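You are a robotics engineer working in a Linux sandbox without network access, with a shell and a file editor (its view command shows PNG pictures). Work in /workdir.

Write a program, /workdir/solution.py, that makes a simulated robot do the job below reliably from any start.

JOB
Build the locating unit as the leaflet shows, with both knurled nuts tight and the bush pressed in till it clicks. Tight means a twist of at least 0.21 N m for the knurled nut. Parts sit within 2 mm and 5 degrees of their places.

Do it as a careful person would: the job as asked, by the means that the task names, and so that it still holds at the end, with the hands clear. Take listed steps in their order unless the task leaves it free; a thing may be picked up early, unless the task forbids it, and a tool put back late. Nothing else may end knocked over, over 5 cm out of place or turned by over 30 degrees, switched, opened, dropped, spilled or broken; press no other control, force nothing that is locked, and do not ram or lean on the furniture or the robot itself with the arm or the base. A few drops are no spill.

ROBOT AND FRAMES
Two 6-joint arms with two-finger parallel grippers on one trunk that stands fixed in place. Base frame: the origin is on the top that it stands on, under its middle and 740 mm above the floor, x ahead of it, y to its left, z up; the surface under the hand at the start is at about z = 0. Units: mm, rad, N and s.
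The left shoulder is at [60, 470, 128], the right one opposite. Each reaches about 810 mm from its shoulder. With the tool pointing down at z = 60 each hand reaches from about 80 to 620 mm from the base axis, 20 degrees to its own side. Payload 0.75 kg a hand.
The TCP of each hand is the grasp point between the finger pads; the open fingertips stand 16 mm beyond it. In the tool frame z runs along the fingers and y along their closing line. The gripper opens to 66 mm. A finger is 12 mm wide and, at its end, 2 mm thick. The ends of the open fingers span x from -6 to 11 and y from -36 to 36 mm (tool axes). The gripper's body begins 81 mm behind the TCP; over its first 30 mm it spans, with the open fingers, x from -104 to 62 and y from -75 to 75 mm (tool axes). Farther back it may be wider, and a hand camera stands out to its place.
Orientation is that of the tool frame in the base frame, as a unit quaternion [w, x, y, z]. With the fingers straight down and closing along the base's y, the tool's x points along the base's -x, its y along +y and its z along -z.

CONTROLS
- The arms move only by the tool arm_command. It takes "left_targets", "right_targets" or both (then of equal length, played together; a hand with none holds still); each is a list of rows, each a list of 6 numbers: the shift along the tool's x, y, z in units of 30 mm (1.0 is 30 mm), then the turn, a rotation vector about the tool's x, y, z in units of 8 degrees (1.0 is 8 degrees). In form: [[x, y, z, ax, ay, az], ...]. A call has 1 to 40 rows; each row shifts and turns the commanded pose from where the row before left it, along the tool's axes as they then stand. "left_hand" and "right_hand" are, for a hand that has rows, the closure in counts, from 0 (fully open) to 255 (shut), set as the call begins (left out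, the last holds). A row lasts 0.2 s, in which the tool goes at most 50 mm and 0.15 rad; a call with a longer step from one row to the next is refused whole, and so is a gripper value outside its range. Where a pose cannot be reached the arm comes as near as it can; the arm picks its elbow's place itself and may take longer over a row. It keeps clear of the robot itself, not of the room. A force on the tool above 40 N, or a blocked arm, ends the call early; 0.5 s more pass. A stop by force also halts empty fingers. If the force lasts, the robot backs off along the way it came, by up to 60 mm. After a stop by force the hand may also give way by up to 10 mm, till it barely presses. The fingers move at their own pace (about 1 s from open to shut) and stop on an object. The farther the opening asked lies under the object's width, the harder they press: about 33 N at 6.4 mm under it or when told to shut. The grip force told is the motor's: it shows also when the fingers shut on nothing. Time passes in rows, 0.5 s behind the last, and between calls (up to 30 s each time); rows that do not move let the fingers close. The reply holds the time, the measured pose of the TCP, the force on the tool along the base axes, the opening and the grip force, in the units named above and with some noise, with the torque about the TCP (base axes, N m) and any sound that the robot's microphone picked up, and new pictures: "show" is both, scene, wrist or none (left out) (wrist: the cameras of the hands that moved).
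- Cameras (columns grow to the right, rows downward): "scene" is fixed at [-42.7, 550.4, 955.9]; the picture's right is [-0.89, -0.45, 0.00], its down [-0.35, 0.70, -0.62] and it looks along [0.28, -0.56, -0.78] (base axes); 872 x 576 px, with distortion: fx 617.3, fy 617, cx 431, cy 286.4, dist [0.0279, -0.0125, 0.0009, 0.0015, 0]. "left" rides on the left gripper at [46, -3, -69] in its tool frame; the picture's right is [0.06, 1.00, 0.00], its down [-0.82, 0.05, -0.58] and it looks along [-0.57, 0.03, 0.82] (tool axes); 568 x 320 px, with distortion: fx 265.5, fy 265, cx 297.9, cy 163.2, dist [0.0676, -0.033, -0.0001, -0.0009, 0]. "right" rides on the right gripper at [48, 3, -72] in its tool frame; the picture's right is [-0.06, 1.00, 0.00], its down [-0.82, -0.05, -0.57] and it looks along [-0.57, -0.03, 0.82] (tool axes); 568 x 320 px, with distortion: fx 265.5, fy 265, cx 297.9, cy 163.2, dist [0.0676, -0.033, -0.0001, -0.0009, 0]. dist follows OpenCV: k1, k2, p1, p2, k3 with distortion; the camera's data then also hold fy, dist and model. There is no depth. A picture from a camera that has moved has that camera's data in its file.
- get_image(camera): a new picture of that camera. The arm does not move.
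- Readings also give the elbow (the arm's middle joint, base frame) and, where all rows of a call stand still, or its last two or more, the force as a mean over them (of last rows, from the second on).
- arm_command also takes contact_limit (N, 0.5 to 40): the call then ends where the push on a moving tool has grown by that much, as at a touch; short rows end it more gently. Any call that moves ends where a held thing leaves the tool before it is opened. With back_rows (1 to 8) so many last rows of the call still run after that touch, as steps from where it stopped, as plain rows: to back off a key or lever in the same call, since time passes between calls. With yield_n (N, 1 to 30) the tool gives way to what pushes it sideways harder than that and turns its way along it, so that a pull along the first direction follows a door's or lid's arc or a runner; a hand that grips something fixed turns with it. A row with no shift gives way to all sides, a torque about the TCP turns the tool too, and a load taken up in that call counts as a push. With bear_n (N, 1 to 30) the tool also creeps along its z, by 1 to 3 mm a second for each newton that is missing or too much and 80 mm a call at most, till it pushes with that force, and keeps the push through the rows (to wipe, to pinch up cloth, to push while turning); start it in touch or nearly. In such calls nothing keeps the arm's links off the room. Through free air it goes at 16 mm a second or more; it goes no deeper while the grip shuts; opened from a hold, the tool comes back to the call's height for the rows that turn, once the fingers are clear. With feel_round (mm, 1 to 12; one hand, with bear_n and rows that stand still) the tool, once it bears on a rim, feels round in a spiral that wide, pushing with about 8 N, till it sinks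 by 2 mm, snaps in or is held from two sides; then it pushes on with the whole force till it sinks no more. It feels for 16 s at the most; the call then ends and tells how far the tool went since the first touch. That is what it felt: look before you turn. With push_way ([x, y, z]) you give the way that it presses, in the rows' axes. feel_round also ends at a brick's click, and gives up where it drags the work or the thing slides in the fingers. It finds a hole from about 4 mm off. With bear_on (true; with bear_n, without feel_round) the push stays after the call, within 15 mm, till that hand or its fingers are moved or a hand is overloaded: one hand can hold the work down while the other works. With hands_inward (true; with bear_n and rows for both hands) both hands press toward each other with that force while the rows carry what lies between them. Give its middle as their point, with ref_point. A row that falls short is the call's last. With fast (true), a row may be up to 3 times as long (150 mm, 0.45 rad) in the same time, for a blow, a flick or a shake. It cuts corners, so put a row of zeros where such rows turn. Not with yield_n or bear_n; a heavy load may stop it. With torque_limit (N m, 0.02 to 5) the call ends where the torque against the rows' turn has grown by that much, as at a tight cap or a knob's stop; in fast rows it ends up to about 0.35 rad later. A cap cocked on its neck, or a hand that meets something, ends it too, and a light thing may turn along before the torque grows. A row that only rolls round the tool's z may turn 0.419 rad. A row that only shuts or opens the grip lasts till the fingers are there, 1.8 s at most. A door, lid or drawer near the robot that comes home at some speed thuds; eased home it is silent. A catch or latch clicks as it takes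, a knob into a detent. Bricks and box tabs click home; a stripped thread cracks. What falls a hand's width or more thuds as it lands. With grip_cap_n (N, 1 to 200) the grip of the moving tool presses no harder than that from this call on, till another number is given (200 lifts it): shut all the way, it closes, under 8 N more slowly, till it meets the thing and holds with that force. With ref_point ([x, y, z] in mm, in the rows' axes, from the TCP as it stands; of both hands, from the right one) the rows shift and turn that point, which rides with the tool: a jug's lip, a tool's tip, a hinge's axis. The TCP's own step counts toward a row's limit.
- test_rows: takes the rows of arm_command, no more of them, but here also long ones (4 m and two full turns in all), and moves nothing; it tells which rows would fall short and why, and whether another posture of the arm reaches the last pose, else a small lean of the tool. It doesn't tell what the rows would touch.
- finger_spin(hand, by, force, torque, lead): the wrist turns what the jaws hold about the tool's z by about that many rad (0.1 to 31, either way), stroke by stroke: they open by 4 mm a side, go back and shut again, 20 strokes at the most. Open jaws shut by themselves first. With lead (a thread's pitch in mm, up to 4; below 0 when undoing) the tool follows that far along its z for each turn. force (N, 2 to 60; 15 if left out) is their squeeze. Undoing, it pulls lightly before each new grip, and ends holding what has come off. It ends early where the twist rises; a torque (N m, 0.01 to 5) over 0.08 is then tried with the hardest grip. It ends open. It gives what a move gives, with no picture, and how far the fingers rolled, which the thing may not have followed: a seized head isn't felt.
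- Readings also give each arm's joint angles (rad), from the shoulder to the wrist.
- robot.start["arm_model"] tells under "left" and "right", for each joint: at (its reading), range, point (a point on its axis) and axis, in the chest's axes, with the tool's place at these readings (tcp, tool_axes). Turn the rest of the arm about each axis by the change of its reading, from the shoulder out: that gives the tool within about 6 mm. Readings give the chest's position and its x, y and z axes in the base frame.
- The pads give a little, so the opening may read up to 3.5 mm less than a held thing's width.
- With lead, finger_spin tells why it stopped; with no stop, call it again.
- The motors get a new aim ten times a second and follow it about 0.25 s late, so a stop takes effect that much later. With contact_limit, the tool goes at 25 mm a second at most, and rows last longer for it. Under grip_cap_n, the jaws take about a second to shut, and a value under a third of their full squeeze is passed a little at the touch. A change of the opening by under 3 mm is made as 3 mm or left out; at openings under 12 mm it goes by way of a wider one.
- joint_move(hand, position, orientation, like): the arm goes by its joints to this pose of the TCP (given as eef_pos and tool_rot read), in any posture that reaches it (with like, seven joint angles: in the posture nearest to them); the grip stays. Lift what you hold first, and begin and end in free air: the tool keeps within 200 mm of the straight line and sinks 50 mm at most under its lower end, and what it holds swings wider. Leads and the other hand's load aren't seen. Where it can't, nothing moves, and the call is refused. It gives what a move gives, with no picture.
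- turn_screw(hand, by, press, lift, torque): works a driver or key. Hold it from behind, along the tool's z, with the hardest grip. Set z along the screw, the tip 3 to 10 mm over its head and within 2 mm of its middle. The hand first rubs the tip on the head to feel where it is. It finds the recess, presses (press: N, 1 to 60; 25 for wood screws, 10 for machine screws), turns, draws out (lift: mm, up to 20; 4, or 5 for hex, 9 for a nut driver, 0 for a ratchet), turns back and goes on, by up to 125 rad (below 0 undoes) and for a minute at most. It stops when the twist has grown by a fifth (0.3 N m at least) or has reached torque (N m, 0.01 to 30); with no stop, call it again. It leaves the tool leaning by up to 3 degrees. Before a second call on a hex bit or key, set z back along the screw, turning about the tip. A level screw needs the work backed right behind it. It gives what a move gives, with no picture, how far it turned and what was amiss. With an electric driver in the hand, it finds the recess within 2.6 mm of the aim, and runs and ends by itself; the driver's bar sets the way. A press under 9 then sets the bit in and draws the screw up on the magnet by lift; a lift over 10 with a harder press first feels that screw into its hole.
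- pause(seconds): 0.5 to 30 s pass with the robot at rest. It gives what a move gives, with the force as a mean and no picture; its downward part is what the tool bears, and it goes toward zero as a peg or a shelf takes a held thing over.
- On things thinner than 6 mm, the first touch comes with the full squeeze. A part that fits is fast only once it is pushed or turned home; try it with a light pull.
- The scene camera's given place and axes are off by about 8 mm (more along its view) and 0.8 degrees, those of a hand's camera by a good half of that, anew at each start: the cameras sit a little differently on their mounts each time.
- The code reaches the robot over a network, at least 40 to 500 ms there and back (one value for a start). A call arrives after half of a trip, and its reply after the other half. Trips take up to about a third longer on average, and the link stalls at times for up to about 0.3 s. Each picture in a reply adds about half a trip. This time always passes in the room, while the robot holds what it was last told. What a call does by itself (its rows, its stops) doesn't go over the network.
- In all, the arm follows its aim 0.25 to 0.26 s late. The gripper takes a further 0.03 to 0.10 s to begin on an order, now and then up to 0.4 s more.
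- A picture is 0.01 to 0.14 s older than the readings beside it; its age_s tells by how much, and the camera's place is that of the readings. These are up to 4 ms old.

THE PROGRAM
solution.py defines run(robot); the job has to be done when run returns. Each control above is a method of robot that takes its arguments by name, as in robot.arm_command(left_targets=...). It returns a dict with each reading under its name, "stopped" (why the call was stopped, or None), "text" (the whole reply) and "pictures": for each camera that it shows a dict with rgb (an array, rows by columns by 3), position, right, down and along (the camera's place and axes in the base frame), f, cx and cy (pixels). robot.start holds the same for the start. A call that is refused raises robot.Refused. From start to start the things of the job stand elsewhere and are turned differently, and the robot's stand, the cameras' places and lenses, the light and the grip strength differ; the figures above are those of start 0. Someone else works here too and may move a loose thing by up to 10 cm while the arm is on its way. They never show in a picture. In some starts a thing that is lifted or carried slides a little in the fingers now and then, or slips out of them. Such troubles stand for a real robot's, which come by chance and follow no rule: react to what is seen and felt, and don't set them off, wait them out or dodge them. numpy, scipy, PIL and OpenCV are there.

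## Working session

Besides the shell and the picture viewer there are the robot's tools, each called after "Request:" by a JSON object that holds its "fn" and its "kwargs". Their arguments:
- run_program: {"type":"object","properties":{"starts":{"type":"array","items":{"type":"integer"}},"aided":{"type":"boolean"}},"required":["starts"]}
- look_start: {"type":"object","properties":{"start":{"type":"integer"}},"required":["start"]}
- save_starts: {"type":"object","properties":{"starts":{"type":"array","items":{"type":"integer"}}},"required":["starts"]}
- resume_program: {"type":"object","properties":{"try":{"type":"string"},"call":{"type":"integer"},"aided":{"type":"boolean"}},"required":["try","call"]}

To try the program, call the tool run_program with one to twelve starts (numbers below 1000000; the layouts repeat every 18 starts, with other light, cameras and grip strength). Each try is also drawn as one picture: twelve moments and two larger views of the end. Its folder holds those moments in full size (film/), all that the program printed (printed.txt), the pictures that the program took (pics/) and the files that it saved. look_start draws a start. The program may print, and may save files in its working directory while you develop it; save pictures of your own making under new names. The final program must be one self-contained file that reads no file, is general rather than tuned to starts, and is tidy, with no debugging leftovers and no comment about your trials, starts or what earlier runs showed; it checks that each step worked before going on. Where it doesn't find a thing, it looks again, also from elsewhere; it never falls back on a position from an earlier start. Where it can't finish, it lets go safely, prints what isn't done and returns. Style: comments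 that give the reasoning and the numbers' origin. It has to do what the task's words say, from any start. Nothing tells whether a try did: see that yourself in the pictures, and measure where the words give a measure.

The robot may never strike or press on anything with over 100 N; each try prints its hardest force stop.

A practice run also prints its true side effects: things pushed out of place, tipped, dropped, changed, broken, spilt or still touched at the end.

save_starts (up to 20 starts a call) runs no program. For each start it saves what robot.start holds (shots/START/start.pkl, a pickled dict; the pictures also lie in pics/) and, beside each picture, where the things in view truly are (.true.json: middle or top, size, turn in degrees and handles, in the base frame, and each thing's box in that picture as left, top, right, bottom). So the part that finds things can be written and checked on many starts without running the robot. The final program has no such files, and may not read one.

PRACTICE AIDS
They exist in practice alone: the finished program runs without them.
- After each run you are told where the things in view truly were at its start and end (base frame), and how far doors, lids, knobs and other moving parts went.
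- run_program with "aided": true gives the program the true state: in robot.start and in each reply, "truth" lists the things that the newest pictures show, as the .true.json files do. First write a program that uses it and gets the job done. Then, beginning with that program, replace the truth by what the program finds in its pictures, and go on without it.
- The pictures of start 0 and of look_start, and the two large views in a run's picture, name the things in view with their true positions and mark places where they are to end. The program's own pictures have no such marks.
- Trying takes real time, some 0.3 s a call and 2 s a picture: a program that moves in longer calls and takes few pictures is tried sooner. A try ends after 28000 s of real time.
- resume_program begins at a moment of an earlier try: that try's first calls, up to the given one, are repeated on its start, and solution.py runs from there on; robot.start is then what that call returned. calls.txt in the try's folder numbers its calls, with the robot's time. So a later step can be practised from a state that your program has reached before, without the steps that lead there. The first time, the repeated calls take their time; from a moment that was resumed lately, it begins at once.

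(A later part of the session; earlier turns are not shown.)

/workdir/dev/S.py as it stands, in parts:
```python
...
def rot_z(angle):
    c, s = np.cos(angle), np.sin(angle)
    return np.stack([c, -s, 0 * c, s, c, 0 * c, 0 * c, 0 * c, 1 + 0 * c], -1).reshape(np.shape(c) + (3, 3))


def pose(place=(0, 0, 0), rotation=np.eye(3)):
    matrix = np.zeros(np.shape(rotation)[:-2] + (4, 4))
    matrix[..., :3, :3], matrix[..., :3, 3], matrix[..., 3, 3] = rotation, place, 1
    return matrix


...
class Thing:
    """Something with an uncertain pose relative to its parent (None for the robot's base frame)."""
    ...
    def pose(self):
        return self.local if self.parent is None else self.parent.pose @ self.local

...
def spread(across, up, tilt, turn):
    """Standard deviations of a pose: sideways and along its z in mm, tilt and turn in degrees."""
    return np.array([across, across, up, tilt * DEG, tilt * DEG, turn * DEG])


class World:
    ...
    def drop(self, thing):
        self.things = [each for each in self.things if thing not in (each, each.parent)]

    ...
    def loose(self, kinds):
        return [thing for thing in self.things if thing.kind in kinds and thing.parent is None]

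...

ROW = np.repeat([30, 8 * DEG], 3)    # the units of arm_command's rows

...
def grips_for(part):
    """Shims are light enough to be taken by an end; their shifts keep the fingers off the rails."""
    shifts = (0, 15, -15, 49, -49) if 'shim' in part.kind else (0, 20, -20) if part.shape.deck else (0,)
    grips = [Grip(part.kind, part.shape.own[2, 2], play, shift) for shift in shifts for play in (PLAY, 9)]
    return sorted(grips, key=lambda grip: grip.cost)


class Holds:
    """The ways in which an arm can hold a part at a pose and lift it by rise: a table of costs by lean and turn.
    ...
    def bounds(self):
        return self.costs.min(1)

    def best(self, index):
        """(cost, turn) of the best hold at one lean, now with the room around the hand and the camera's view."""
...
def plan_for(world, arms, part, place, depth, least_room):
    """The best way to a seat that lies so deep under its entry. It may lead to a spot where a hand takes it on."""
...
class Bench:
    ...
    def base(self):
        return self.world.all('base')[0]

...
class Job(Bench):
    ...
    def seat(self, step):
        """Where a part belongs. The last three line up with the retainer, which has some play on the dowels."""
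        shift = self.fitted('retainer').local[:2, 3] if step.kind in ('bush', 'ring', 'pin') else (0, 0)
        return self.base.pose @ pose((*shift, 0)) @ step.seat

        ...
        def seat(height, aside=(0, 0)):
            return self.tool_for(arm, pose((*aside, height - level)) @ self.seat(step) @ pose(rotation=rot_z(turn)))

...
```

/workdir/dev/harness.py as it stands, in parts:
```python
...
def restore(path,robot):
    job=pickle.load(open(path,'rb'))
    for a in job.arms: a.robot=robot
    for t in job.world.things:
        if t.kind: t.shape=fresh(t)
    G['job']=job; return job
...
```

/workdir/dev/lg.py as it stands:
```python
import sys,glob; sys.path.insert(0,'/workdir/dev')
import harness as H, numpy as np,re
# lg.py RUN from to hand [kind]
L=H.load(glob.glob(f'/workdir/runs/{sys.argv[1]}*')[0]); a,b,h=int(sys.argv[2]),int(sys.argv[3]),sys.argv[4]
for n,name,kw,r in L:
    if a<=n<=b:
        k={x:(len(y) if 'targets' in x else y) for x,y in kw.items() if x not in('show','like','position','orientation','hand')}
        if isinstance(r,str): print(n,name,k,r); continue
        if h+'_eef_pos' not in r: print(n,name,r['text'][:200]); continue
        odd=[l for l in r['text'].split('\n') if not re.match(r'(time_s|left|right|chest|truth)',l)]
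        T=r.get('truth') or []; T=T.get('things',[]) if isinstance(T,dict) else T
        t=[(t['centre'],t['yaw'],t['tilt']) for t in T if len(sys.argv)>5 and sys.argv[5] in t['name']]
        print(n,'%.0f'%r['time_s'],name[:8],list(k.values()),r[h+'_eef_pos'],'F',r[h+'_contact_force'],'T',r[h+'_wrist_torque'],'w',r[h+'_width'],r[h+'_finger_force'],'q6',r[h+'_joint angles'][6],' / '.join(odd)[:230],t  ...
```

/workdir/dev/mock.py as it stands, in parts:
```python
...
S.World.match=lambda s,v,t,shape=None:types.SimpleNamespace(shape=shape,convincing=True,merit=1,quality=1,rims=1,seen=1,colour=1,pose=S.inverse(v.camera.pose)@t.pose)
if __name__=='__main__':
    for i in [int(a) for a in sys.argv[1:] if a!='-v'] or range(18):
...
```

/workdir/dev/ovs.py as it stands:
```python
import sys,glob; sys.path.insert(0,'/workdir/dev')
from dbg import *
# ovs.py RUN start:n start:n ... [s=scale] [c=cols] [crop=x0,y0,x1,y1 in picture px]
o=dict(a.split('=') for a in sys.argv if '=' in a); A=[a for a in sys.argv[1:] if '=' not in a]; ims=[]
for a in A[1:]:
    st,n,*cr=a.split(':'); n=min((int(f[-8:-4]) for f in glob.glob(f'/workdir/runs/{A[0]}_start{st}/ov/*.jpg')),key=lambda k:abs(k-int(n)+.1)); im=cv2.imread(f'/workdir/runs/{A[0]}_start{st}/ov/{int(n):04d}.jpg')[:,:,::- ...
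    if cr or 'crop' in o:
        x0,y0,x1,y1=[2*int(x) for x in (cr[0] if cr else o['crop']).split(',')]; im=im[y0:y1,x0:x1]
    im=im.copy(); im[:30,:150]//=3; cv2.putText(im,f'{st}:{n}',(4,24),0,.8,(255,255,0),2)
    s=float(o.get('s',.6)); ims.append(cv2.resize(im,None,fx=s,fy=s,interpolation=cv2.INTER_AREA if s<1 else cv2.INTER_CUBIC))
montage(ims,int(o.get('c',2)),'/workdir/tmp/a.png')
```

```bash
cd /workdir; cat src/c_vision.py; cat dev/mkdata.py dev/ds.py; ls runs/026_start13/ov | tr '\n' ' '
```

```text
# ---------------------------------------------------------------------------------------------- pictures

# Ranges of log(red / green), log(blue / green) and log(green), each less that of the wooden top in the same
# camera, which takes out the light and the colour cast. They were read off the things in many pictures.
COLOURS = {
    'wood': ((-0.05, 0.07), (-0.1, 0.06), (-0.6, 0.4)),
    'white': ((-0.26, -0.12), (0.17, 0.36), (-0.25, 1.0)),
    'steel': ((-0.3, -0.12), (0.19, 0.45), (-0.5, 1.0)),
    'polished': ((-0.3, 0.02), (0.0, 0.45), (-0.8, 0.8)),
    'black': ((-0.32, -0.08), (0.17, 0.5), (-2.5, -0.15)),
    'dark': ((-0.32, 0.05), (-0.08, 0.5), (-2.5, -0.6)),
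    'yellow': ((-0.26, 0.1), (-2.0, -0.32), (-0.8, 0.8)),
    'brass': ((-0.1, 0.28), (-1.0, -0.2), (-1.8, 0.6)),
    'orange': ((0.2, 0.8), (-1.0, 0.05), (-1.0, 0.5)),
    'red': ((0.38, 1.5), (0.17, 0.5), (-1.3, 0.3)),
    'green': ((-1.8, -0.65), (-0.4, 0.25), (-0.6, 0.6)),
    'blue': ((-1.5, -0.48), (0.65, 1.4), (-1.2, 0.4)),
}
COLOURS['brass or gleam'] = COLOURS['brass'], ((-0.25, -0.03), (-0.4, 0.3), (0.2, 0.9))    # a flat face may mirror a lamp
MIRRORS = ('steel', 'polished')    # these take on the colour of what is next to them


def sample(image, pixels, how=cv2.INTER_LINEAR):
    pixels = pixels.astype(np.float32)
    return cv2.remap(image, pixels[..., 0], pixels[..., 1], how)


class View:
    """A picture freed of its distortion. Poses are given in the camera's frame."""

    def __init__(self, picture, camera):
        self.camera = camera
        self.focal, self.centre = np.array([picture['f'], picture['fy']]), np.array([picture['cx'], picture['cy']])
        matrix = np.array([[self.focal[0], 0, self.centre[0]], [0, self.focal[1], self.centre[1]], [0, 0, 1]])
        height, width = picture['rgb'].shape[:2]
        u, v = cv2.initUndistortRectifyMap(matrix, np.array(picture['dist'], float), None, matrix, (width, height), cv2.CV_32F)
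        straight = cv2.remap(picture['rgb'].astype(np.float32), u, v, cv2.INTER_CUBIC, borderMode=cv2.BORDER_REPLICATE)
        self.image = np.maximum(cv2.GaussianBlur(straight, (0, 0), 0.7), 0)
        self.valid = ((u > 2) & (u < width - 3) & (v > 2) & (v < height - 3)).astype(np.uint8)
        self.valid[[0, -1]] = self.valid[:, [0, -1]] = 0
        self.frame = self.valid.copy()
        # Slopes are taken as a share of the brightness around, so that an edge in the shade counts as well.
        self.brightness = cv2.GaussianBlur(self.image.mean(2), (0, 0), 4) + 40
        self.slopes = [cv2.Sobel(self.image, -1, i, 1 - i, scale=1 / 8) for i in (1, 0)]
        self.wood = np.zeros(3)
        self.likeness = {}

    def project(self, points):
        return points[..., :2] / np.maximum(points[..., 2:], 1) * self.focal + self.centre

    def shows(self, points):
        pixels = np.clip(self.project(points).round(), 0, np.array(self.valid.shape[::-1]) - 1).astype(int)
        return (self.valid[pixels[..., 1], pixels[..., 0]] > 0) & (points[..., 2] > 20)

    def normals(self, points, tangents):
        along = unit(self.project(points + 0.1 * tangents) - self.project(points))
        return np.c_[-along[:, 1], along[:, 0]]

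    def variant(self, **changes):
        """A copy with some fields changed, less what was worked out from them."""
        view = copy.copy(self)
        view.__dict__ = {name: value for name, value in vars(self).items() if name not in ('ridges', 'by_hue')}
        view.__dict__.update(changes, likeness={})
        return view

    def without_fingers(self, tool, width, outline_only=False):
        """A held part lies between the fingers, so they can't hide it; for it only their outline is left out."""
        valid = self.frame.copy()
        for side in (-1, 1):
            corners = self.project(apply(tool, finger_outline(width, side)))
            # Behind its tapered end a finger widens and fills the picture's lower corner.
            back = corners[0] + 0.15 * (corners[0] - corners[1])
            beyond = [corners[-1] + 3 * (corners[-1] - corners[-2]), (back[0] + side * 900, 2000), back + (side * 900, -150), back]
            polygon = [np.vstack([corners, beyond]).round().astype(np.int32)]
            if not outline_only:
                cv2.fillPoly(valid, polygon, 0)
            cv2.polylines(valid, polygon, True, 0, 5 if outline_only else 7)
        return self.variant(valid=valid)

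    @cached_property
    def by_hue(self):
        """The view with the edges of its hue alone. Steel stands out from the wood in it, and its highlights don't."""
        hue = cv2.GaussianBlur(self.tints[..., 0] - self.tints[..., 1], (0, 0), 0.7)
        slopes = [cv2.Sobel(hue, -1, i, 1 - i, scale=1 / 8) * self.brightness for i in (1, 0)]
        return self.variant(slopes=[np.dstack([slope, 0 * slope]) for slope in slopes])

    @cached_property
    def tints(self):
        red, green, blue = np.log(self.image + 10).transpose(2, 0, 1)
        return np.dstack([red - green, blue - green, green])

    def like(self, colour):
        """How well each pixel fits a colour, from 0 to 1."""
        if colour not in self.likeness:
            ranges = np.reshape(COLOURS[colour], (-1, 3, 2)).swapaxes(1, 2) + self.wood
            outside = [np.maximum(np.maximum(low - self.tints, self.tints - high), 0) / (0.06, 0.08, 0.15) for low, high in ranges]
            self.likeness[colour] = (np.exp(-0.5 * np.square(outside).sum(3).min(0)) * self.valid).astype(np.float32)
        return self.likeness[colour]

    @staticmethod
    def strength(contrast):
        """Grain and noise stay under about 1.5 % of the brightness a pixel; 5 % is a clear edge."""
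        return np.clip((contrast - 0.015) / 0.035, 0, 1)

    @cached_property
    def ridges(self):
        """Thin edges as vectors at twice their angle, so that clutter of all directions sums to nothing."""
        across, down = self.slopes
        double = np.dstack([(across ** 2 - down ** 2).sum(2), 2 * (across * down).sum(2)])
        size = np.sqrt(np.linalg.norm(double, axis=2))
        angle = 0.5 * np.arctan2(double[..., 1], double[..., 0])
        grid, step = np.dstack(np.indices(size.shape)[::-1]), np.dstack([np.cos(angle), np.sin(angle)])
        crest = (size >= sample(size, grid + step)) & (size > sample(size, grid - step))
        return (unit(double) * (self.strength(size / self.brightness) * crest * self.valid)[..., None]).astype(np.float32)

    def crossings(self, pixels, normals, reach, contrast):
        """The edges met along each normal: their offsets in pixels and their strengths."""
        offsets = np.arange(-reach, reach + 0.1, 0.5)
        path = pixels[:, None] + offsets[:, None] * normals[:, None]
        across, down = (sample(slope, path, cv2.INTER_CUBIC) for slope in self.slopes)
        nx, ny = normals.T[:, :, None, None]
        size, skew = np.linalg.norm(across * nx + down * ny, axis=2), np.linalg.norm(across * ny - down * nx, axis=2)
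        before, here, after = size[:, :-2], size[:, 1:-1], size[:, 2:]
        crest = (here > before) & (here >= after) & (here > 1.6 * skew[:, 1:-1])
        crest &= sample(self.valid, path[:, 1:-1], cv2.INTER_NEAREST) > 0
        peak = np.clip(0.25 * (before - after) / np.minimum(before - 2 * here + after, -1e-6), -0.5, 0.5)
        return offsets[1:-1] + peak, crest * self.strength(here / contrast / np.maximum(sample(self.brightness, path[:, 1:-1]), 40))


class Match:
    """A shape fitted to the edges in a view.

    It starts from one pose and is held near the expected one by that pose's covariance. The outcome: pose,
    information (what the picture alone tells about it), seen (the share of its edges in sight), quality (the
    share of those that were found), rims (the same without the flanks, which fit as well when the thing slides
    along them) and colour (how well its skin has the right one).
    """

    def __init__(self, view, shape, start, expected, covariance, others, reach):
        view = view.by_hue if shape.by_hue else view
        self.view, self.shape, self.pose = view, shape, start
        self.seen = self.quality = self.rims = self.colour = self.strain = 0.0
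        firmness = np.linalg.inv(covariance)
        # Each sample is drawn to the edges near it; "near" narrows from the reach down to under a pixel, or the slack.
        slack = max(1.0, shape.slack * view.focal[0] / max(start[2, 3], 50))
        for widths in np.geomspace(max(reach / 2, slack), 0.7 * slack, 12).reshape(4, 3):
            samples = shape.edges(inverse(self.pose)[:3, 3])
            in_sight = self._in_sight(samples[:, :3], others)
            self.seen, samples = in_sight.sum() / max(len(samples), 1), samples[in_sight]
            if len(samples) < 10:
                self.seen = 0.0
                return
            points, rotation = apply(self.pose, samples[:, :3]), self.pose[:3, :3]
            pixels, normals = view.project(points), view.normals(points, samples[:, 3:6] @ rotation.T)
            pull = normals * view.focal / points[:, 2:]
            pull = np.c_[pull, -(pull * points[:, :2]).sum(1) / points[:, 2]] @ rotation
            jacobian = np.c_[pull, np.cross(samples[:, :3], pull)]
            offsets, strengths = view.crossings(pixels, normals, np.ceil(2 * widths[0]) + 1, shape.contrast)
            # Neighbouring samples err alike, so all together count as 40 at most, of half a pixel each.
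            trust = min(1, 40 / len(samples), len(np.unique(pixels // 3, axis=0)) / len(samples)) / (0.5 * slack) ** 2
            step, strain = np.zeros(6), between(expected, self.pose)
            for width in np.repeat(widths, 2):
                near = strengths * np.exp(-0.5 * ((offsets - (jacobian @ step)[:, None]) / width) ** 2)
                total = near.sum(1) + 1e-9
                weighted = jacobian.T * (trust * total / (total + 0.25))
                self.information, pull = weighted @ jacobian, weighted @ ((near * offsets).sum(1) / total)
                step = np.linalg.solve(self.information + firmness, pull - firmness @ strain)
            self.pose, self.pull = moved(self.pose, step), pull - self.information @ step
        found = (strengths * (abs(offsets - (jacobian @ step)[:, None]) < slack)).max(1)
        self.quality, self.rims = found.mean(), found @ samples[:, 6] / max(samples[:, 6].sum(), 1)
        self.strain = np.sqrt((strain + step) @ firmness @ (strain + step))
        self.colour = self._likeness(shape.skin, others, 1) * (1 - self._likeness(shape.beside, others, 0))

    def _likeness(self, points, others, unseen):
        points = points[~self.shape.body.hide(points, inverse(self.pose)[:3, 3])]
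        points = apply(self.pose, points[self._in_sight(points, others)])
        return sample(self.view.like(self.shape.colour), self.view.project(points)[None]).mean() if len(points) else unseen

    @property
    def merit(self):
        return (self.quality + self.rims) / 2 * (0.5 + 0.5 * self.colour) * min(1, 0.5 + self.seen) - 0.01 * self.strain

    @property
    def convincing(self):
        return self.seen > 0.15 and self.quality > 0.5 and self.strain < 6 and (self.colour > 0.4 or self.shape.colour in MIRRORS)

    @property
    def sure(self):
        return self.seen > 0.4 and self.quality > 0.7

    def _in_sight(self, points, others):
        points = apply(self.pose, points)
        return self.view.shows(points) & ~others.hide(points, np.zeros(3))


def best_shifts(view, shape, starts, plane, radius):
    """Slides each start pose over a disc in a plane (two unit vectors); gives (score, pose), the best first."""
    view = view.by_hue if shape.by_hue else view
    pixel = max(starts[0][2, 3], 50) / view.focal[0]
    blur = float(np.clip(radius / pixel / 8, 1.5, 5).round(0))
    key = ('ridges', blur)
    if key not in view.likeness:
        view.likeness[key] = cv2.GaussianBlur(view.ridges, (0, 0), blur) * np.float32(2.5 * blur)
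    steps = np.arange(-radius, radius + 1e-6, radius / np.ceil(radius / (1.4 * blur * pixel)))
    shifts = np.array([(a, b) for a in steps for b in steps if np.hypot(a, b) <= radius + 1e-6]) @ plane
    found = []
    for start in starts:
        eye = inverse(start)[:3, 3]
        samples = shape.edges(eye)
        samples = samples[::len(samples) // 130 + 1]
        points = apply(start, samples[:, :3])
        nx, ny = view.normals(points, samples[:, 3:6] @ start[:3, :3].T).T
        ridges = sample(view.likeness[key], view.project(points + shifts[:, None]))
        scores = np.minimum(ridges[..., 0] * (nx * nx - ny * ny) + ridges[..., 1] * 2 * nx * ny, 1).mean(1)
        skin = apply(start, shape.skin[~shape.body.hide(shape.skin, eye)])
        if len(skin):
            scores *= 0.2 + sample(view.like(shape.colour), view.project(skin + shifts[:, None])).mean(1)
        if len(shape.beside):
            scores *= 1 - sample(view.like(shape.colour), view.project(apply(start, shape.beside) + shifts[:, None])).mean(1)
        found.append((scores.max(), pose(shifts[scores.argmax()]) @ start))
    return sorted(found, key=lambda entry: -entry[0])


"""mkdata.py RUN start[:last call] ..: replays a run with its own code and cfg; keeps each view with the world before and after it"""
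import sys,importlib.util,pickle,copy,traceback,os; sys.path.insert(0,'/workdir/dev')
RUN=sys.argv[1]
def load(name,path):
    spec=importlib.util.spec_from_file_location(name,path); m=importlib.util.module_from_spec(spec); sys.modules[name]=m; spec.loader.exec_module(m); return m
S=load('S',f'/workdir/runs/{RUN}_S.py'); cfg=load('cfg',f'/workdir/runs/{RUN}_cfg.py')
import harness as H, numpy as np, cv2
S.print=H.print=lambda *a,**k:None
def code(t):
    if isinstance(t.shape,S.Toppled): return 0 if t.kind=='dowel' else S.TOPPLED[t.kind].index(t.shape)
    return 'kept' if t.kind=='dowel' and t.shape is not S.SHAPES['dowel'] else None
def snap(job):
    W=job.world; keep={id(t):t.shape for t in W.things}
    for t in W.things: t.shape=code(t)
    b=pickle.dumps(dict(world=W,arms={a.hand:dict(camera=a.camera,tool=a.tool,joints=a.joints,held=a.held if a.held in W.things else None,width=a.width,pinch=a.grip and a.grip.pinch) for a in job.arms}))
    for t in W.things: t.shape=keep[id(t)]
    return b
D=[]; view=S.Arm._view
def _view(s,r):
    if H.G['n']>LAST[0]: raise SystemExit('cut')
    p=r['pictures'][s.hand]; st=[f.name for f in traceback.extract_stack() if f.name in('overlook','calibrate','survey','confirm','take','insert','set_down','tighten','check_seat','withdraw','fetch','recover')]
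    D.append(dict(n=H.G['n'],hand=s.hand,pic=dict(p,rgb=cv2.imencode('.png',p['rgb'])[1]),before=snap(J[0]),truth=r.get('truth'),phase='/'.join(st),step=next((x.kind for x in J[0].steps if not x.done),None)))
    return view(s,r)
S.Arm._view=_view
def after():
    if D and 'after' not in D[-1]: D[-1]['after']=dict(camera=J[0].arms[D[-1]['hand']=='right'].camera.pose,things=[(t.kind,t.pose,None if t.parent is None else t.parent.kind or 'tool') for t in J[0].world.things if t.kind])
H.flush_view=after
for a in sys.argv[2:]:
    st,*last=a.split(':'); LAST=[int(last[0]) if last else 9999]; H.G['start']=int(st)
    D.clear(); H.G['n']=0; R=H.Replay(H.load(f'/workdir/runs/{RUN}_start{st}'))
    if cfg.DROPS(int(st)): R=cfg.Dropper(H,R,cfg.DROPS(int(st)))
    J=[S.Job(R)]; H.G['job']=J[0]
    try:
        J[0].prepare()
        for step in J[0].steps: J[0].do(step)
    except (SystemExit,S.Trouble,S.Stuck) as e: print(st,e,H.G['n'])
    after(); pickle.dump(D,open(f'/workdir/data/{RUN}_{st}.pkl','wb')); print(st,len(D),flush=True)
"""dataset of views: for e in entries(run,start): W,arm,view=open_entry(e)"""
import sys,pickle,types,glob; sys.path.insert(0,'/workdir/dev')
import S, numpy as np, cv2
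from dbg import *
cv2.setNumThreads(1)
def sets(pat='*'): return sorted(glob.glob(f'/workdir/data/{pat}.pkl'),key=lambda p:[int(x) for x in p.split('/')[-1][:-4].split('_')])
def entries(path): return pickle.load(open(path,'rb'))
def name(path): return path.split('/')[-1][:-4]
def open_entry(e):
    s=pickle.loads(e['before']); W=s['world']
    for t in W.things: t.shape=S.SHAPES.get(t.kind,S.Shape()) if t.shape is None else S.KEPT['dowel','board'][0] if t.shape=='kept' else (lambda sh:S.ON_WOOD.get(sh,sh) if t.pose[2,3]<10 else sh)(S.TOPPLED[t.kind][t.shape])
    for k,v in S.World().__dict__.items(): W.__dict__.setdefault(k,v)
    for t in W.things:
        for k,v in S.Thing().__dict__.items(): t.__dict__.setdefault(k,v)
    arm=types.SimpleNamespace(**s['arms'][e['hand']])
    view=W.view(dict(e['pic'],rgb=cv2.imdecode(e['pic']['rgb'],1)),arm.camera); view=view.without_fingers(S.inverse(arm.camera.local),arm.width)
    return W,arm,view
def true_of(e,kind):
    return [t for t in e['truth'] or [] if t['name']==NAMES.get(kind,kind)]
def true_pose(t): return S.pose((*t['centre'][:2],t['foot_top_z'][0]),S.rot_z(t['yaw']*S.DEG))
0006.jpg 0008.jpg 0010.jpg 0012.jpg 0014.jpg 0016.jpg 0018.jpg 0019.jpg 0021.jpg 0022.jpg 0023.jpg 0024.jpg 0025.jpg 0026.jpg 0027.jpg 0029.jpg 0030.jpg 0031.jpg 0032.jpg 0033.jpg 0034.jpg 0035.jpg 0036.jpg 0037.jpg 0038.jpg 0039.jpg 0040.jpg 0041.jpg 0042.jpg 0043.jpg 0045.jpg 0047.jpg 0049.jpg 0050.jpg 0052.jpg 0054.jpg 0056.jpg 0058.jpg 0059.jpg 0061.jpg 0062.jpg 0068.jpg 0075.jpg 0076.jpg 0077.jpg 0078.jpg 0084.jpg 0085.jpg 0087.jpg 0093.jpg 0094.jpg 0100.jpg 0107.jpg 0108.jpg 0109.jpg 0110.jpg 0116.jpg 0117.jpg 0119.jpg 0125.jpg 0126.jpg 0132.jpg 0139.jpg 0140.jpg 0141.jpg 0142.jpg 0148.jpg 0149.jpg 0151.jpg 0156.jpg 0157.jpg 0163.jpg 0170.jpg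 0171.jpg 0172.jpg 0173.jpg 0179.jpg 0180.jpg 0182.jpg 0187.jpg 0188.jpg 0194.jpg 0201.jpg 0202.jpg 0203.jpg 0204.jpg 0210.jpg 0211.jpg 0213.jpg 0218.jpg 0219.jpg 0225.jpg 0232.jpg 0233.jpg 0234.jpg 0235.jpg 0241.jpg 0242.jpg 0243.jpg 0248.jpg 0249.jpg 0255.jpg 0262.jpg 0263.jpg 0264.jpg 0265.jpg 0271.jpg 0272.jpg 0274.jpg 
```

```bash
cd /workdir; export OMP_NUM_THREADS=1 OPENBLAS_NUM_THREADS=1; export PYTHONPATH=$PYTHONPATH:/workdir/dev; grep -h "retainer" runs/026_start13/verbose.txt runs/026_start16/verbose.txt | cut -c1-130 | grep -v base@; ls runs/026_start7/ov | sed -n '/01[34]/p' | tr '\n' ' '; ls runs/026_start8/ov | sed -n '/02[45]/p' | tr '\n' ' '; ls runs/026_start10/ov | sed -n '/02[23]/p' | tr '\n' ' '; python dev/ovs.py 026 13:94 13:108 13:110 13:117 7:133 8:248
```

```text
[42 192s]     found retainer [423. 108.  -0.] up 1.0 aslant False q 0.89 r 0.89 c 0.90 seen 0.95 d 438
[91 370s] == checkpoint retainer
[91 370s]   retainer: left arm, lean -15, cost 2.4, shift 0.0 
[103 404s] FORCED DROP retainer row 13 of 30 at [348.1, 11.4, 163.1] [([524.0, 135.0, 7.0], 95.0, 180, [0.0, 14.0])]
[103 404s] retainer: the left arm was stopped: forced drop
[107 414s]     found retainer [529. 128.  -0.] up 1.0 aslant False q 0.67 r 0.67 c 1.00 seen 0.92 d 307
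[108 419s]   retainer: left arm, lean -25, cost 8.9, shift 20.0 
[117 442s] ZOO OK retainer calls 26 dropped [([340.0, -47.0, 120.0], 90.0, 179, [111.0, 128.0])]
[32 152s]     found retainer [397. 145.   0.] up 1.0 aslant False q 0.79 r 0.79 c 0.91 seen 0.83 d 284
[119 538s] == checkpoint retainer
[119 538s]   retainer: left arm, lean 0, cost 0.3, shift 0.0 
[130 563s] FORCED DROP retainer row 2 of 10 at [304.2, 182.7, 128.9] [([400.0, 166.0, 7.0], -99.0, 180, [0.0, 14.0])]
[130 563s] retainer: the left arm was stopped: forced drop
[134 570s]     found retainer [403. 163.  -0.] up 1.0 aslant False q 0.69 r 0.69 c 1.00 seen 1.00 d 355
[135 574s]   retainer: left arm, lean 0, cost 0.2, shift 0.0 
[144 598s] retainer: the left arm was stopped: stopped in row 5 (left hand): the held thing left the tool; the commanded pose is n
[148 605s]     found retainer [410. 162.   0.] up 1.0 aslant False q 0.68 r 0.68 c 1.00 seen 1.00 d 315
[149 609s]   retainer: left arm, lean 0, cost 0.3, shift 0.0 
[158 636s] ZOO OK retainer calls 39 dropped [([288.0, 101.0, 123.0], 90.0, 179, [115.0, 131.0])]
0014.jpg 0133.jpg 0134.jpg 0135.jpg 0136.jpg 0137.jpg 0138.jpg 0140.jpg 0142.jpg 0144.jpg 0146.jpg 0147.jpg 0149.jpg 0024.jpg 0025.jpg 0241.jpg 0248.jpg 0249.jpg 0250.jpg 0251.jpg 0252.jpg 0253.jpg 0255.jpg 0257.jpg 0258.jpg 0022.jpg 0023.jpg 0224.jpg 0231.jpg 0232.jpg 0233.jpg 0234.jpg 0235.jpg 0236.jpg 0237.jpg 0238.jpg 0239.jpg 
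```

View /workdir/tmp/a.png

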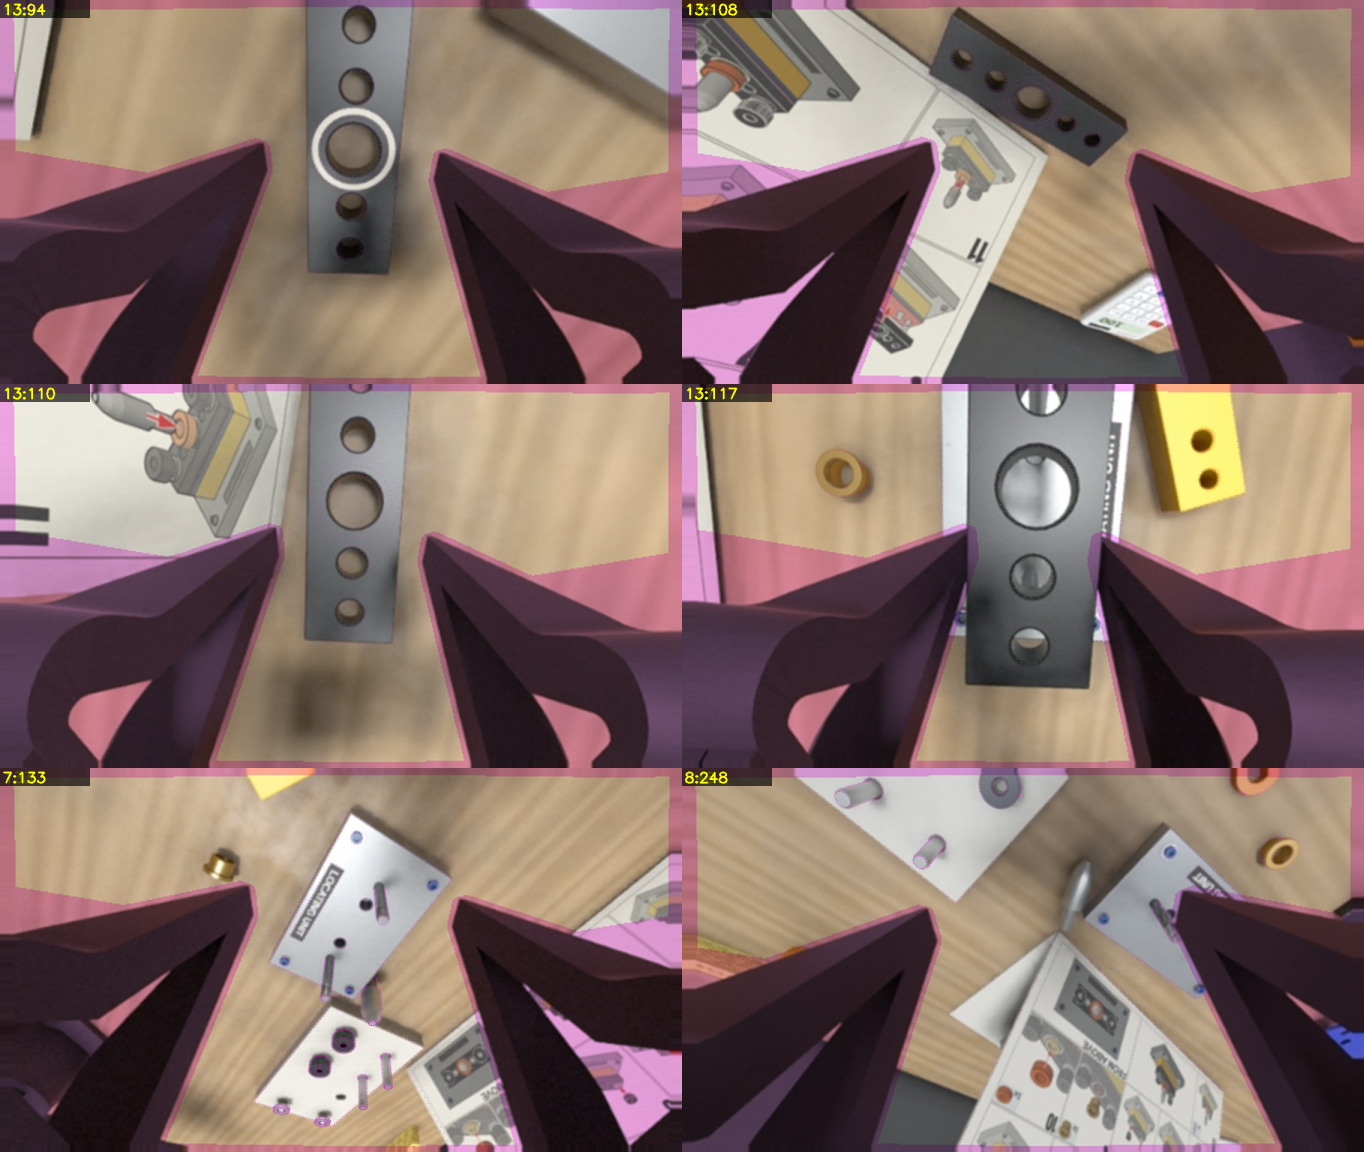

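```bash
cd /workdir; export OMP_NUM_THREADS=1 OPENBLAS_NUM_THREADS=1; export PYTHONPATH=$PYTHONPATH:/workdir/dev
cat > tmp/nohand.py <<'E'
import sys,glob,time; import harness as H, S, numpy as np
class R:
    Refused=type('Refused',(Exception,),{})
    def test_rows(s,**k): return dict(text='ok')
def case(st,n,kind,xyz,idx,yaws,detail=True):
    ck=max((int(p.split('/')[-1][:-4]) for p in glob.glob(f'/workdir/runs/026_start{st}/ck/*.pkl') if int(p.split('/')[-1][:-4])<=n))
    for yaw in yaws:
        job=H.restore(f'/workdir/runs/026_start{st}/ck/{ck}.pkl',R()); W=job.world
        for t in W.loose([kind]): W.drop(t)
        part=W.put(S.Thing(kind),S.pose(xyz,S.rot_z(yaw*S.DEG)),S.spread(1,1,1,1)); part.shape=S.TOPPLED[kind][idx] if idx is not None else S.SHAPES[kind]
        step=next(s for s in job.steps if s.kind==kind); place=job.base.pose@step.seat; depth=step.entry-step.seat[2,3]
        out=[]
        for lr in (3,0,-3):
            t0=time.time(); plan=S.plan_for(W,job.arms,part,place,depth,lr)
            if plan.arm:
                out.append(f'lr{lr} {plan.arm.hand} lean {plan.lean/S.DEG:.0f} cost {plan.cost:.1f} to {plan.place[:3,3].round()} up {plan.place[2,2]:.2f} ({time.time()-t0:.0f}s)'); break
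            solids=W.solids(without=[part])
            for g in S.grips_for(part)[:2]:
                for arm in job.arms:
                    h=S.Holds(arm,g,part.pose@part.shape.own,solids,least_room=lr)
                    if lr==-3: out.append(f'\n     {arm.hand} open {g.opening} reach {[int(round(l/S.DEG)) for i,l in enumerate(S.LEANS) if h.bounds[i]<np.inf]} room {[int(round(l/S.DEG)) for i,l in enumerate(S.LEANS) if h.best(i)[0]<np.inf]}')
        print(st,kind,xyz,yaw,'base',job.base.pose[:2,3].round(),*out,flush=True)
if __name__=='__main__':
    case(6,271,'pin',(459,-2,0),0,[-56,124])
    case(12,191,'ring',(365,-132,0),0,[-123,-33])
    case(14,64,'bush',(328,-67,0),1,[0])
    case(17,279,'bush',(224,74,0),0,[-125,55,-35,145])
E
python tmp/nohand.py 2>&1 | cut -c1-260; python dev/ovs.py 026 6:286 12:200 14:68 17:288
```

```text
6 pin (459, -2, 0) -56 base [337.  51.] 
     left open 38.6 reach [] room [] 
     right open 38.6 reach [-40, -35, 35, 40] room [] 
     left open 31.6 reach [] room [] 
     right open 31.6 reach [-40, -35, 35, 40] room []
6 pin (459, -2, 0) 124 base [337.  51.] lr3 left lean -65 cost 5.0 to [337.  51.  65.] up 1.00 (0s)
12 ring (365, -132, 0) -123 base [345.  50.] lr-3 right lean -90 cost 13.1 to [181. -69.  17.] up 0.00 (11s)
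12 ring (365, -132, 0) -33 base [345.  50.] lr-3 right lean -55 cost 8.6 to [345.  50.  80.] up 1.00 (4s)
14 bush (328, -67, 0) 0 base [246.  50.] 
     left open 38.6 reach [-65, -60, -55, -50, -45, -40, -35, -30, -25, -20, -15, -10, 10, 15, 20, 25, 30, 35, 40, 45, 50, 55, 60, 65] room [-40, -35, -30, -25, -20, -15, -10, 10, 15, 20, 25, 30, 35, 40, 45, 50] 
     right open 38.6 reach [-65, -60, -55, -50, -45, -40, -35, -30, -25, -20, -15, -10, -5, 0, 5, 10, 15, 20, 25, 30, 35, 40, 45, 50, 55, 60, 65] room [-45, -40, -35, -30, -25, -20, -15, -10, -5, 0, 5, 10, 15, 20, 25, 30, 35, 40, 45, 50] 
     left open 31.6 reach [-65, -60, -55, -50, -45, -40, -35, -30, -25, -20, -15, -10, 10, 15, 20, 25, 30, 35, 40, 45, 50, 55, 60, 65] room [-40, -35, -30, -25, -20, -15, -10, 10, 15, 20, 25, 30, 35, 40, 45, 50] 
     right open 31.6 reach [-65, -60, -55, -50, -45, -40, -35, -30, -25, -20, -15, -10, -5, 0, 5, 10, 15, 20, 25, 30, 35, 40, 45, 50, 55, 60, 65] room [-50, -45, -40, -35, -30, -25, -20, -15, -10, -5, 0, 5, 10, 15, 20, 25, 30, 35, 40, 45, 50, 55]
17 bush (224, 74, 0) -125 base [341.  50.] lr3 right lean 50 cost 6.3 to [341.  50.  63.] up 1.00 (0s)
17 bush (224, 74, 0) 55 base [341.  50.] lr3 left lean -60 cost 4.8 to [341.  50.  63.] up 1.00 (0s)
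17 bush (224, 74, 0) -35 base [341.  50.] 
     left open 44 reach [-90, -85, -80, -75, -70, -65, -60, -55, -50, -45, -40, -35, -30, 30, 35, 40, 45, 50, 55, 60, 65, 70, 75, 80, 85, 90] room [] 
     right open 44 reach [-85, -80, -75, -70, -65, -60, -55, -50, -45, -40, -35, -30, -25, -20, -15, 15, 20, 25, 30, 35, 40, 45, 50, 55, 60, 65, 70, 75, 80, 85] room [] 
     left open 37 reach [-90, -85, -80, -75, -70, -65, -60, -55, -50, -45, -40, -35, -30, 30, 35, 40, 45, 50, 55, 60, 65, 70, 75, 80, 85, 90] room [] 
     right open 37 reach [-85, -80, -75, -70, -65, -60, -55, -50, -45, -40, -35, -30, -25, -20, -15, 15, 20, 25, 30, 35, 40, 45, 50, 55, 60, 65, 70, 75, 80, 85] room []
17 bush (224, 74, 0) 145 base [341.  50.] 
     left open 44 reach [-90, -85, -80, -75, -70, -65, -60, -55, 55, 60, 65, 70, 75, 80, 85, 90] room [] 
     right open 44 reach [-90, -85, -80, -75, -70, 70, 75, 80, 85, 90] room [] 
     left open 37 reach [-90, -85, -80, -75, -70, -65, -60, -55, 55, 60, 65, 70, 75, 80, 85, 90] room [] 
     right open 37 reach [-90, -85, -80, -75, -70, 70, 75, 80, 85, 90] room []
```

View /workdir/tmp/a.png

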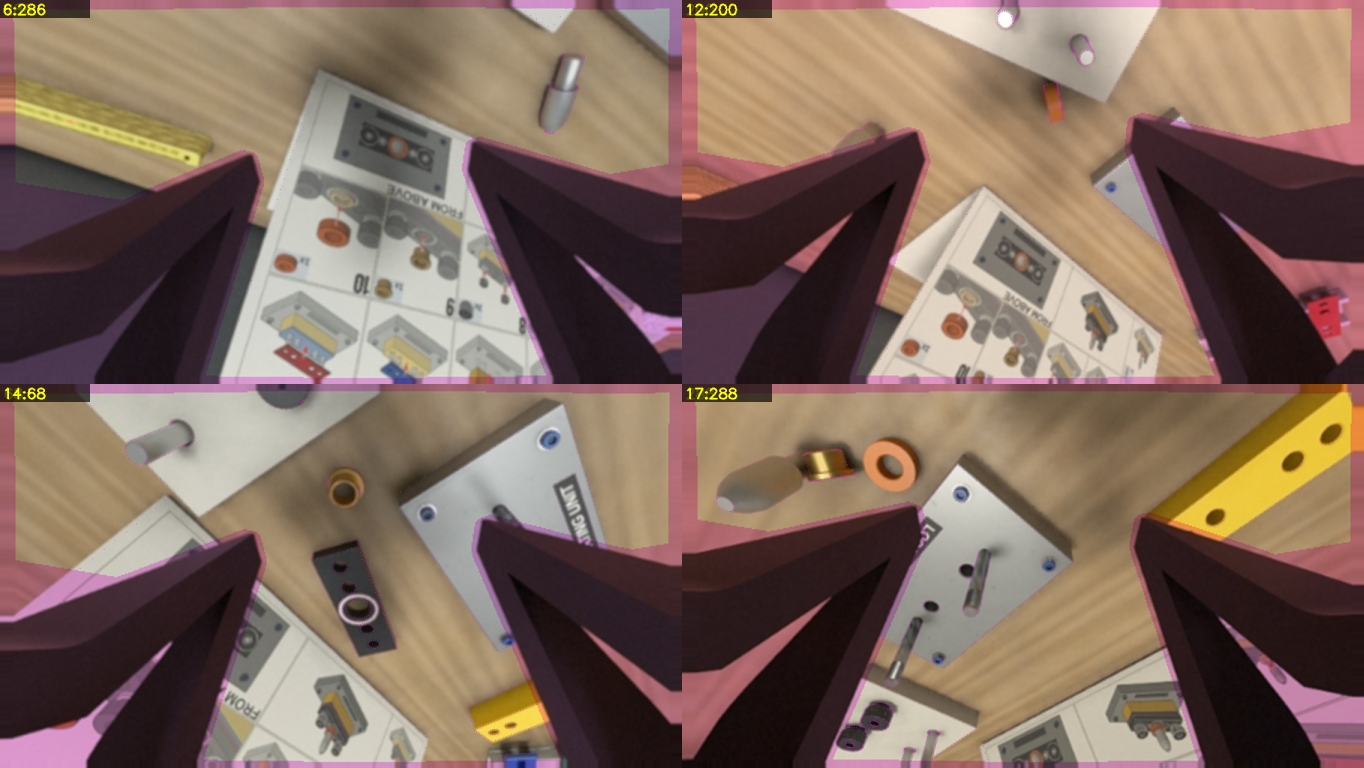

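```bash
cd /workdir; export OMP_NUM_THREADS=1 OPENBLAS_NUM_THREADS=1; export PYTHONPATH=$PYTHONPATH:/workdir/dev
for a in "17 63 68 right" "17 75 80 right" "17 88 93 right" "11 70 75 right" "11 95 99 right"; do python dev/lg.py 026_start$a bush | sed 's/ T \[[^]]*\]//; s/arm_comm //; s/q6 [-0-9.]*//' | cut -c1-190; echo; done; grep -h "bush: .* arm, lean" runs/026_start{6,7,11,12,16}/verbose.txt | grep top; python dev/ovs.py 026 17:61 17:62 11:68 11:69
```

```text
63 291 [14] [351.9, -76.3, 35.1] F [-1.7, -2.9, 10.6] w 31.1 0.0   [([346.0, -56.0, 9.0], -93.0, 180)]
64 292 [4] [352.9, -74.3, 34.6] F [-9.1, -12.2, 23.5] w 30.5 0.0   [([346.0, -56.0, 9.0], -93.0, 180)]
65 293 [1, 255] [349.5, -72.3, 25.6] F [-2.4, 1.7, 11.0] w 0.0 25.4   [([346.0, -56.0, 9.0], -93.0, 180)]
66 294 [1] [349.5, -72.3, 25.6] F [-2.6, 0.9, 11.5] w 0.0 25.3   [([346.0, -56.0, 9.0], -93.0, 180)]
67 295 [1, 134] [356.7, -80.2, 26.0] F [-4.3, -8.9, 16.7] w 29.4 0.1   [([347.0, -58.0, 9.0], -91.0, 180)]
68 296 [1, 104] [357.8, -83.6, 26.0] F [-8.0, -17.7, 17.7] w 37.5 0.0   [([347.0, -58.0, 9.0], -91.0, 180)]

75 357 [4] [352.9, -76.7, 34.5] F [-11.2, -16.3, 23.8] w 37.5 0.0   [([347.0, -58.0, 9.0], -91.0, 180)]
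76 358 [1, 255] [350.2, -72.2, 28.0] F [-3.1, 0.3, 13.5] w 0.0 22.6   [([348.0, -59.0, 9.0], -91.0, 180)]
77 359 [1] [350.5, -72.5, 28.0] F [-2.9, -1.0, 13.7] w 0.0 23.4   [([348.0, -59.0, 9.0], -91.0, 180)]
78 360 [1, 107] [354.9, -82.9, 24.3] F [-10.4, -15.8, 19.3] w 35.3 0.2   [([360.0, -82.0, 9.0], -91.0, 180)]
79 361 [1, 81] [356.4, -86.2, 24.7] F [3.4, 3.9, 3.9] w 41.2 0.1  stops so far: 1, the hardest at 50 N / stopped in row 1 (right hand): the force on the tool passed its limit at 50 N (the re
80 362 [1, 58] [356.9, -89.1, 24.2] F [-7.7, -11.3, 4.6] w 49.3 0.1  stops so far: 1, the hardest at 50 N [([365.0, -92.0, 9.0], -90.0, 180)]

88 420 [4] [365.6, -110.0, 26.5] F [-5.3, -6.1, 14.7] w 31.6 0.7  stops so far: 1, the hardest at 50 N 
89 421 [1, 255] [366.1, -110.7, 24.3] F [-2.3, -2.8, 11.4] w 20.2 32.7  stops so far: 1, the hardest at 50 N [([365.0, -91.0, 9.0], -90.0, 180)]
90 422 [1] [366.1, -110.6, 24.2] F [-3.6, -1.8, 11.6] w 20.2 32.5  stops so far: 1, the hardest at 50 N [([365.0, -91.0, 9.0], -90.0, 180)]
91 424 [10] [362.8, -112.3, 40.6] F [-0.5, -0.6, -8.9] w 20.2 32.9  stops so far: 1, the hardest at 50 N [([362.0, -93.0, 25.0], -91.0, 179)]
92 426 [5] [362.1, -112.0, 60.5] F [-0.7, 0.3, -8.7] w 20.2 32.4  stops so far: 1, the hardest at 50 N [([362.0, -93.0, 46.0], -91.0, 179)]
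93 432 [28] [223.7, 113.7, 53.4] F [1.3, 1.9, 3.6] w 20.2 32.8  stops so far: 1, the hardest at 50 N [([210.0, 137.0, 45.0], -177.0, 75)]

70 332 [14] [358.0, -179.4, 42.7] F [-0.2, 0.8, 3.9] w 38.3 0.1   [([373.0, -175.0, 31.0], -155.0, 180)]
71 333 [4] [358.5, -180.2, 35.5] F [-0.2, -0.5, 6.0] w 38.3 0.0   [([373.0, -175.0, 31.0], -155.0, 180)]
72 335 [1, 255] [358.8, -180.3, 35.2] F [-0.5, 0.4, 7.4] w 20.7 33.3   [([374.0, -175.0, 31.0], -155.0, 180)]
73 336 [1] [358.9, -180.3, 35.2] F [-1.4, 0.7, 7.9] w 20.7 32.9   [([374.0, -175.0, 31.0], -154.0, 180)]
74 339 [10] [357.4, -178.9, 55.2] F [-1.9, -4.0, -0.4] w 0.0 24.0  stopped in row 10 (right hand): the held thing left the tool; the commanded pose is now the measured one [([373.0, -174.0, 
75 340 [1, 217] [357.4, -179.0, 55.4] F [-2.0, -4.9, 0.3] w 10.1 0.1   [([373.0, -174.0, 31.0], -150.0, 180)]

95 416 [4] [360.3, -179.4, 39.6] F [-2.9, -9.3, 10.8] w 38.5 0.9   [([372.0, -174.0, 31.0], -145.0, 180)]
96 417 [1, 255] [359.5, -179.4, 41.0] F [-2.0, -3.6, 12.4] w 20.5 33.2   [([371.0, -174.0, 31.0], -145.0, 180)]
97 418 [1] [359.5, -179.4, 40.9] F [-3.0, -3.3, 12.4] w 20.5 32.9   [([371.0, -174.0, 31.0], -145.0, 180)]
98 421 [10] [358.6, -177.5, 57.6] F [2.7, 4.9, -8.1] w 20.5 32.9   [([370.0, -172.0, 47.0], -145.0, 179)]
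99 423 [5] [358.2, -177.7, 76.5] F [1.1, -0.7, -8.2] w 20.5 32.8   [([370.0, -172.0, 66.0], -145.0, 179)]

[179 643s]   bush: left arm, lean 60, cost 13.9, shift 0.0 by way of the top
[284 1371s]   bush: right arm, lean 75, cost 6.3, shift 0.0 by way of the top
[380 1661s]   bush: right arm, lean 60, cost 15.3, shift 0.0 by way of the top
[67 319s]   bush: right arm, lean -55, cost 15.7, shift 0.0 by way of the top
[79 356s]   bush: right arm, lean -55, cost 15.6, shift 0.0 by way of the top
[91 396s]   bush: right arm, lean 65, cost 13.7, shift 0.0 by way of the top
[206 750s]   bush: right arm, lean 60, cost 12.8, shift 0.0 by way of the top
[361 1562s]   bush: right arm, lean 60, cost 15.8, shift 0.0 by way of the top
[85 397s]   bush: left arm, lean 60, cost 15.8, shift 0.0 by way of the top
[231 823s]   bush: left arm, lean 60, cost 12.8, shift 0.0 by way of the top
```

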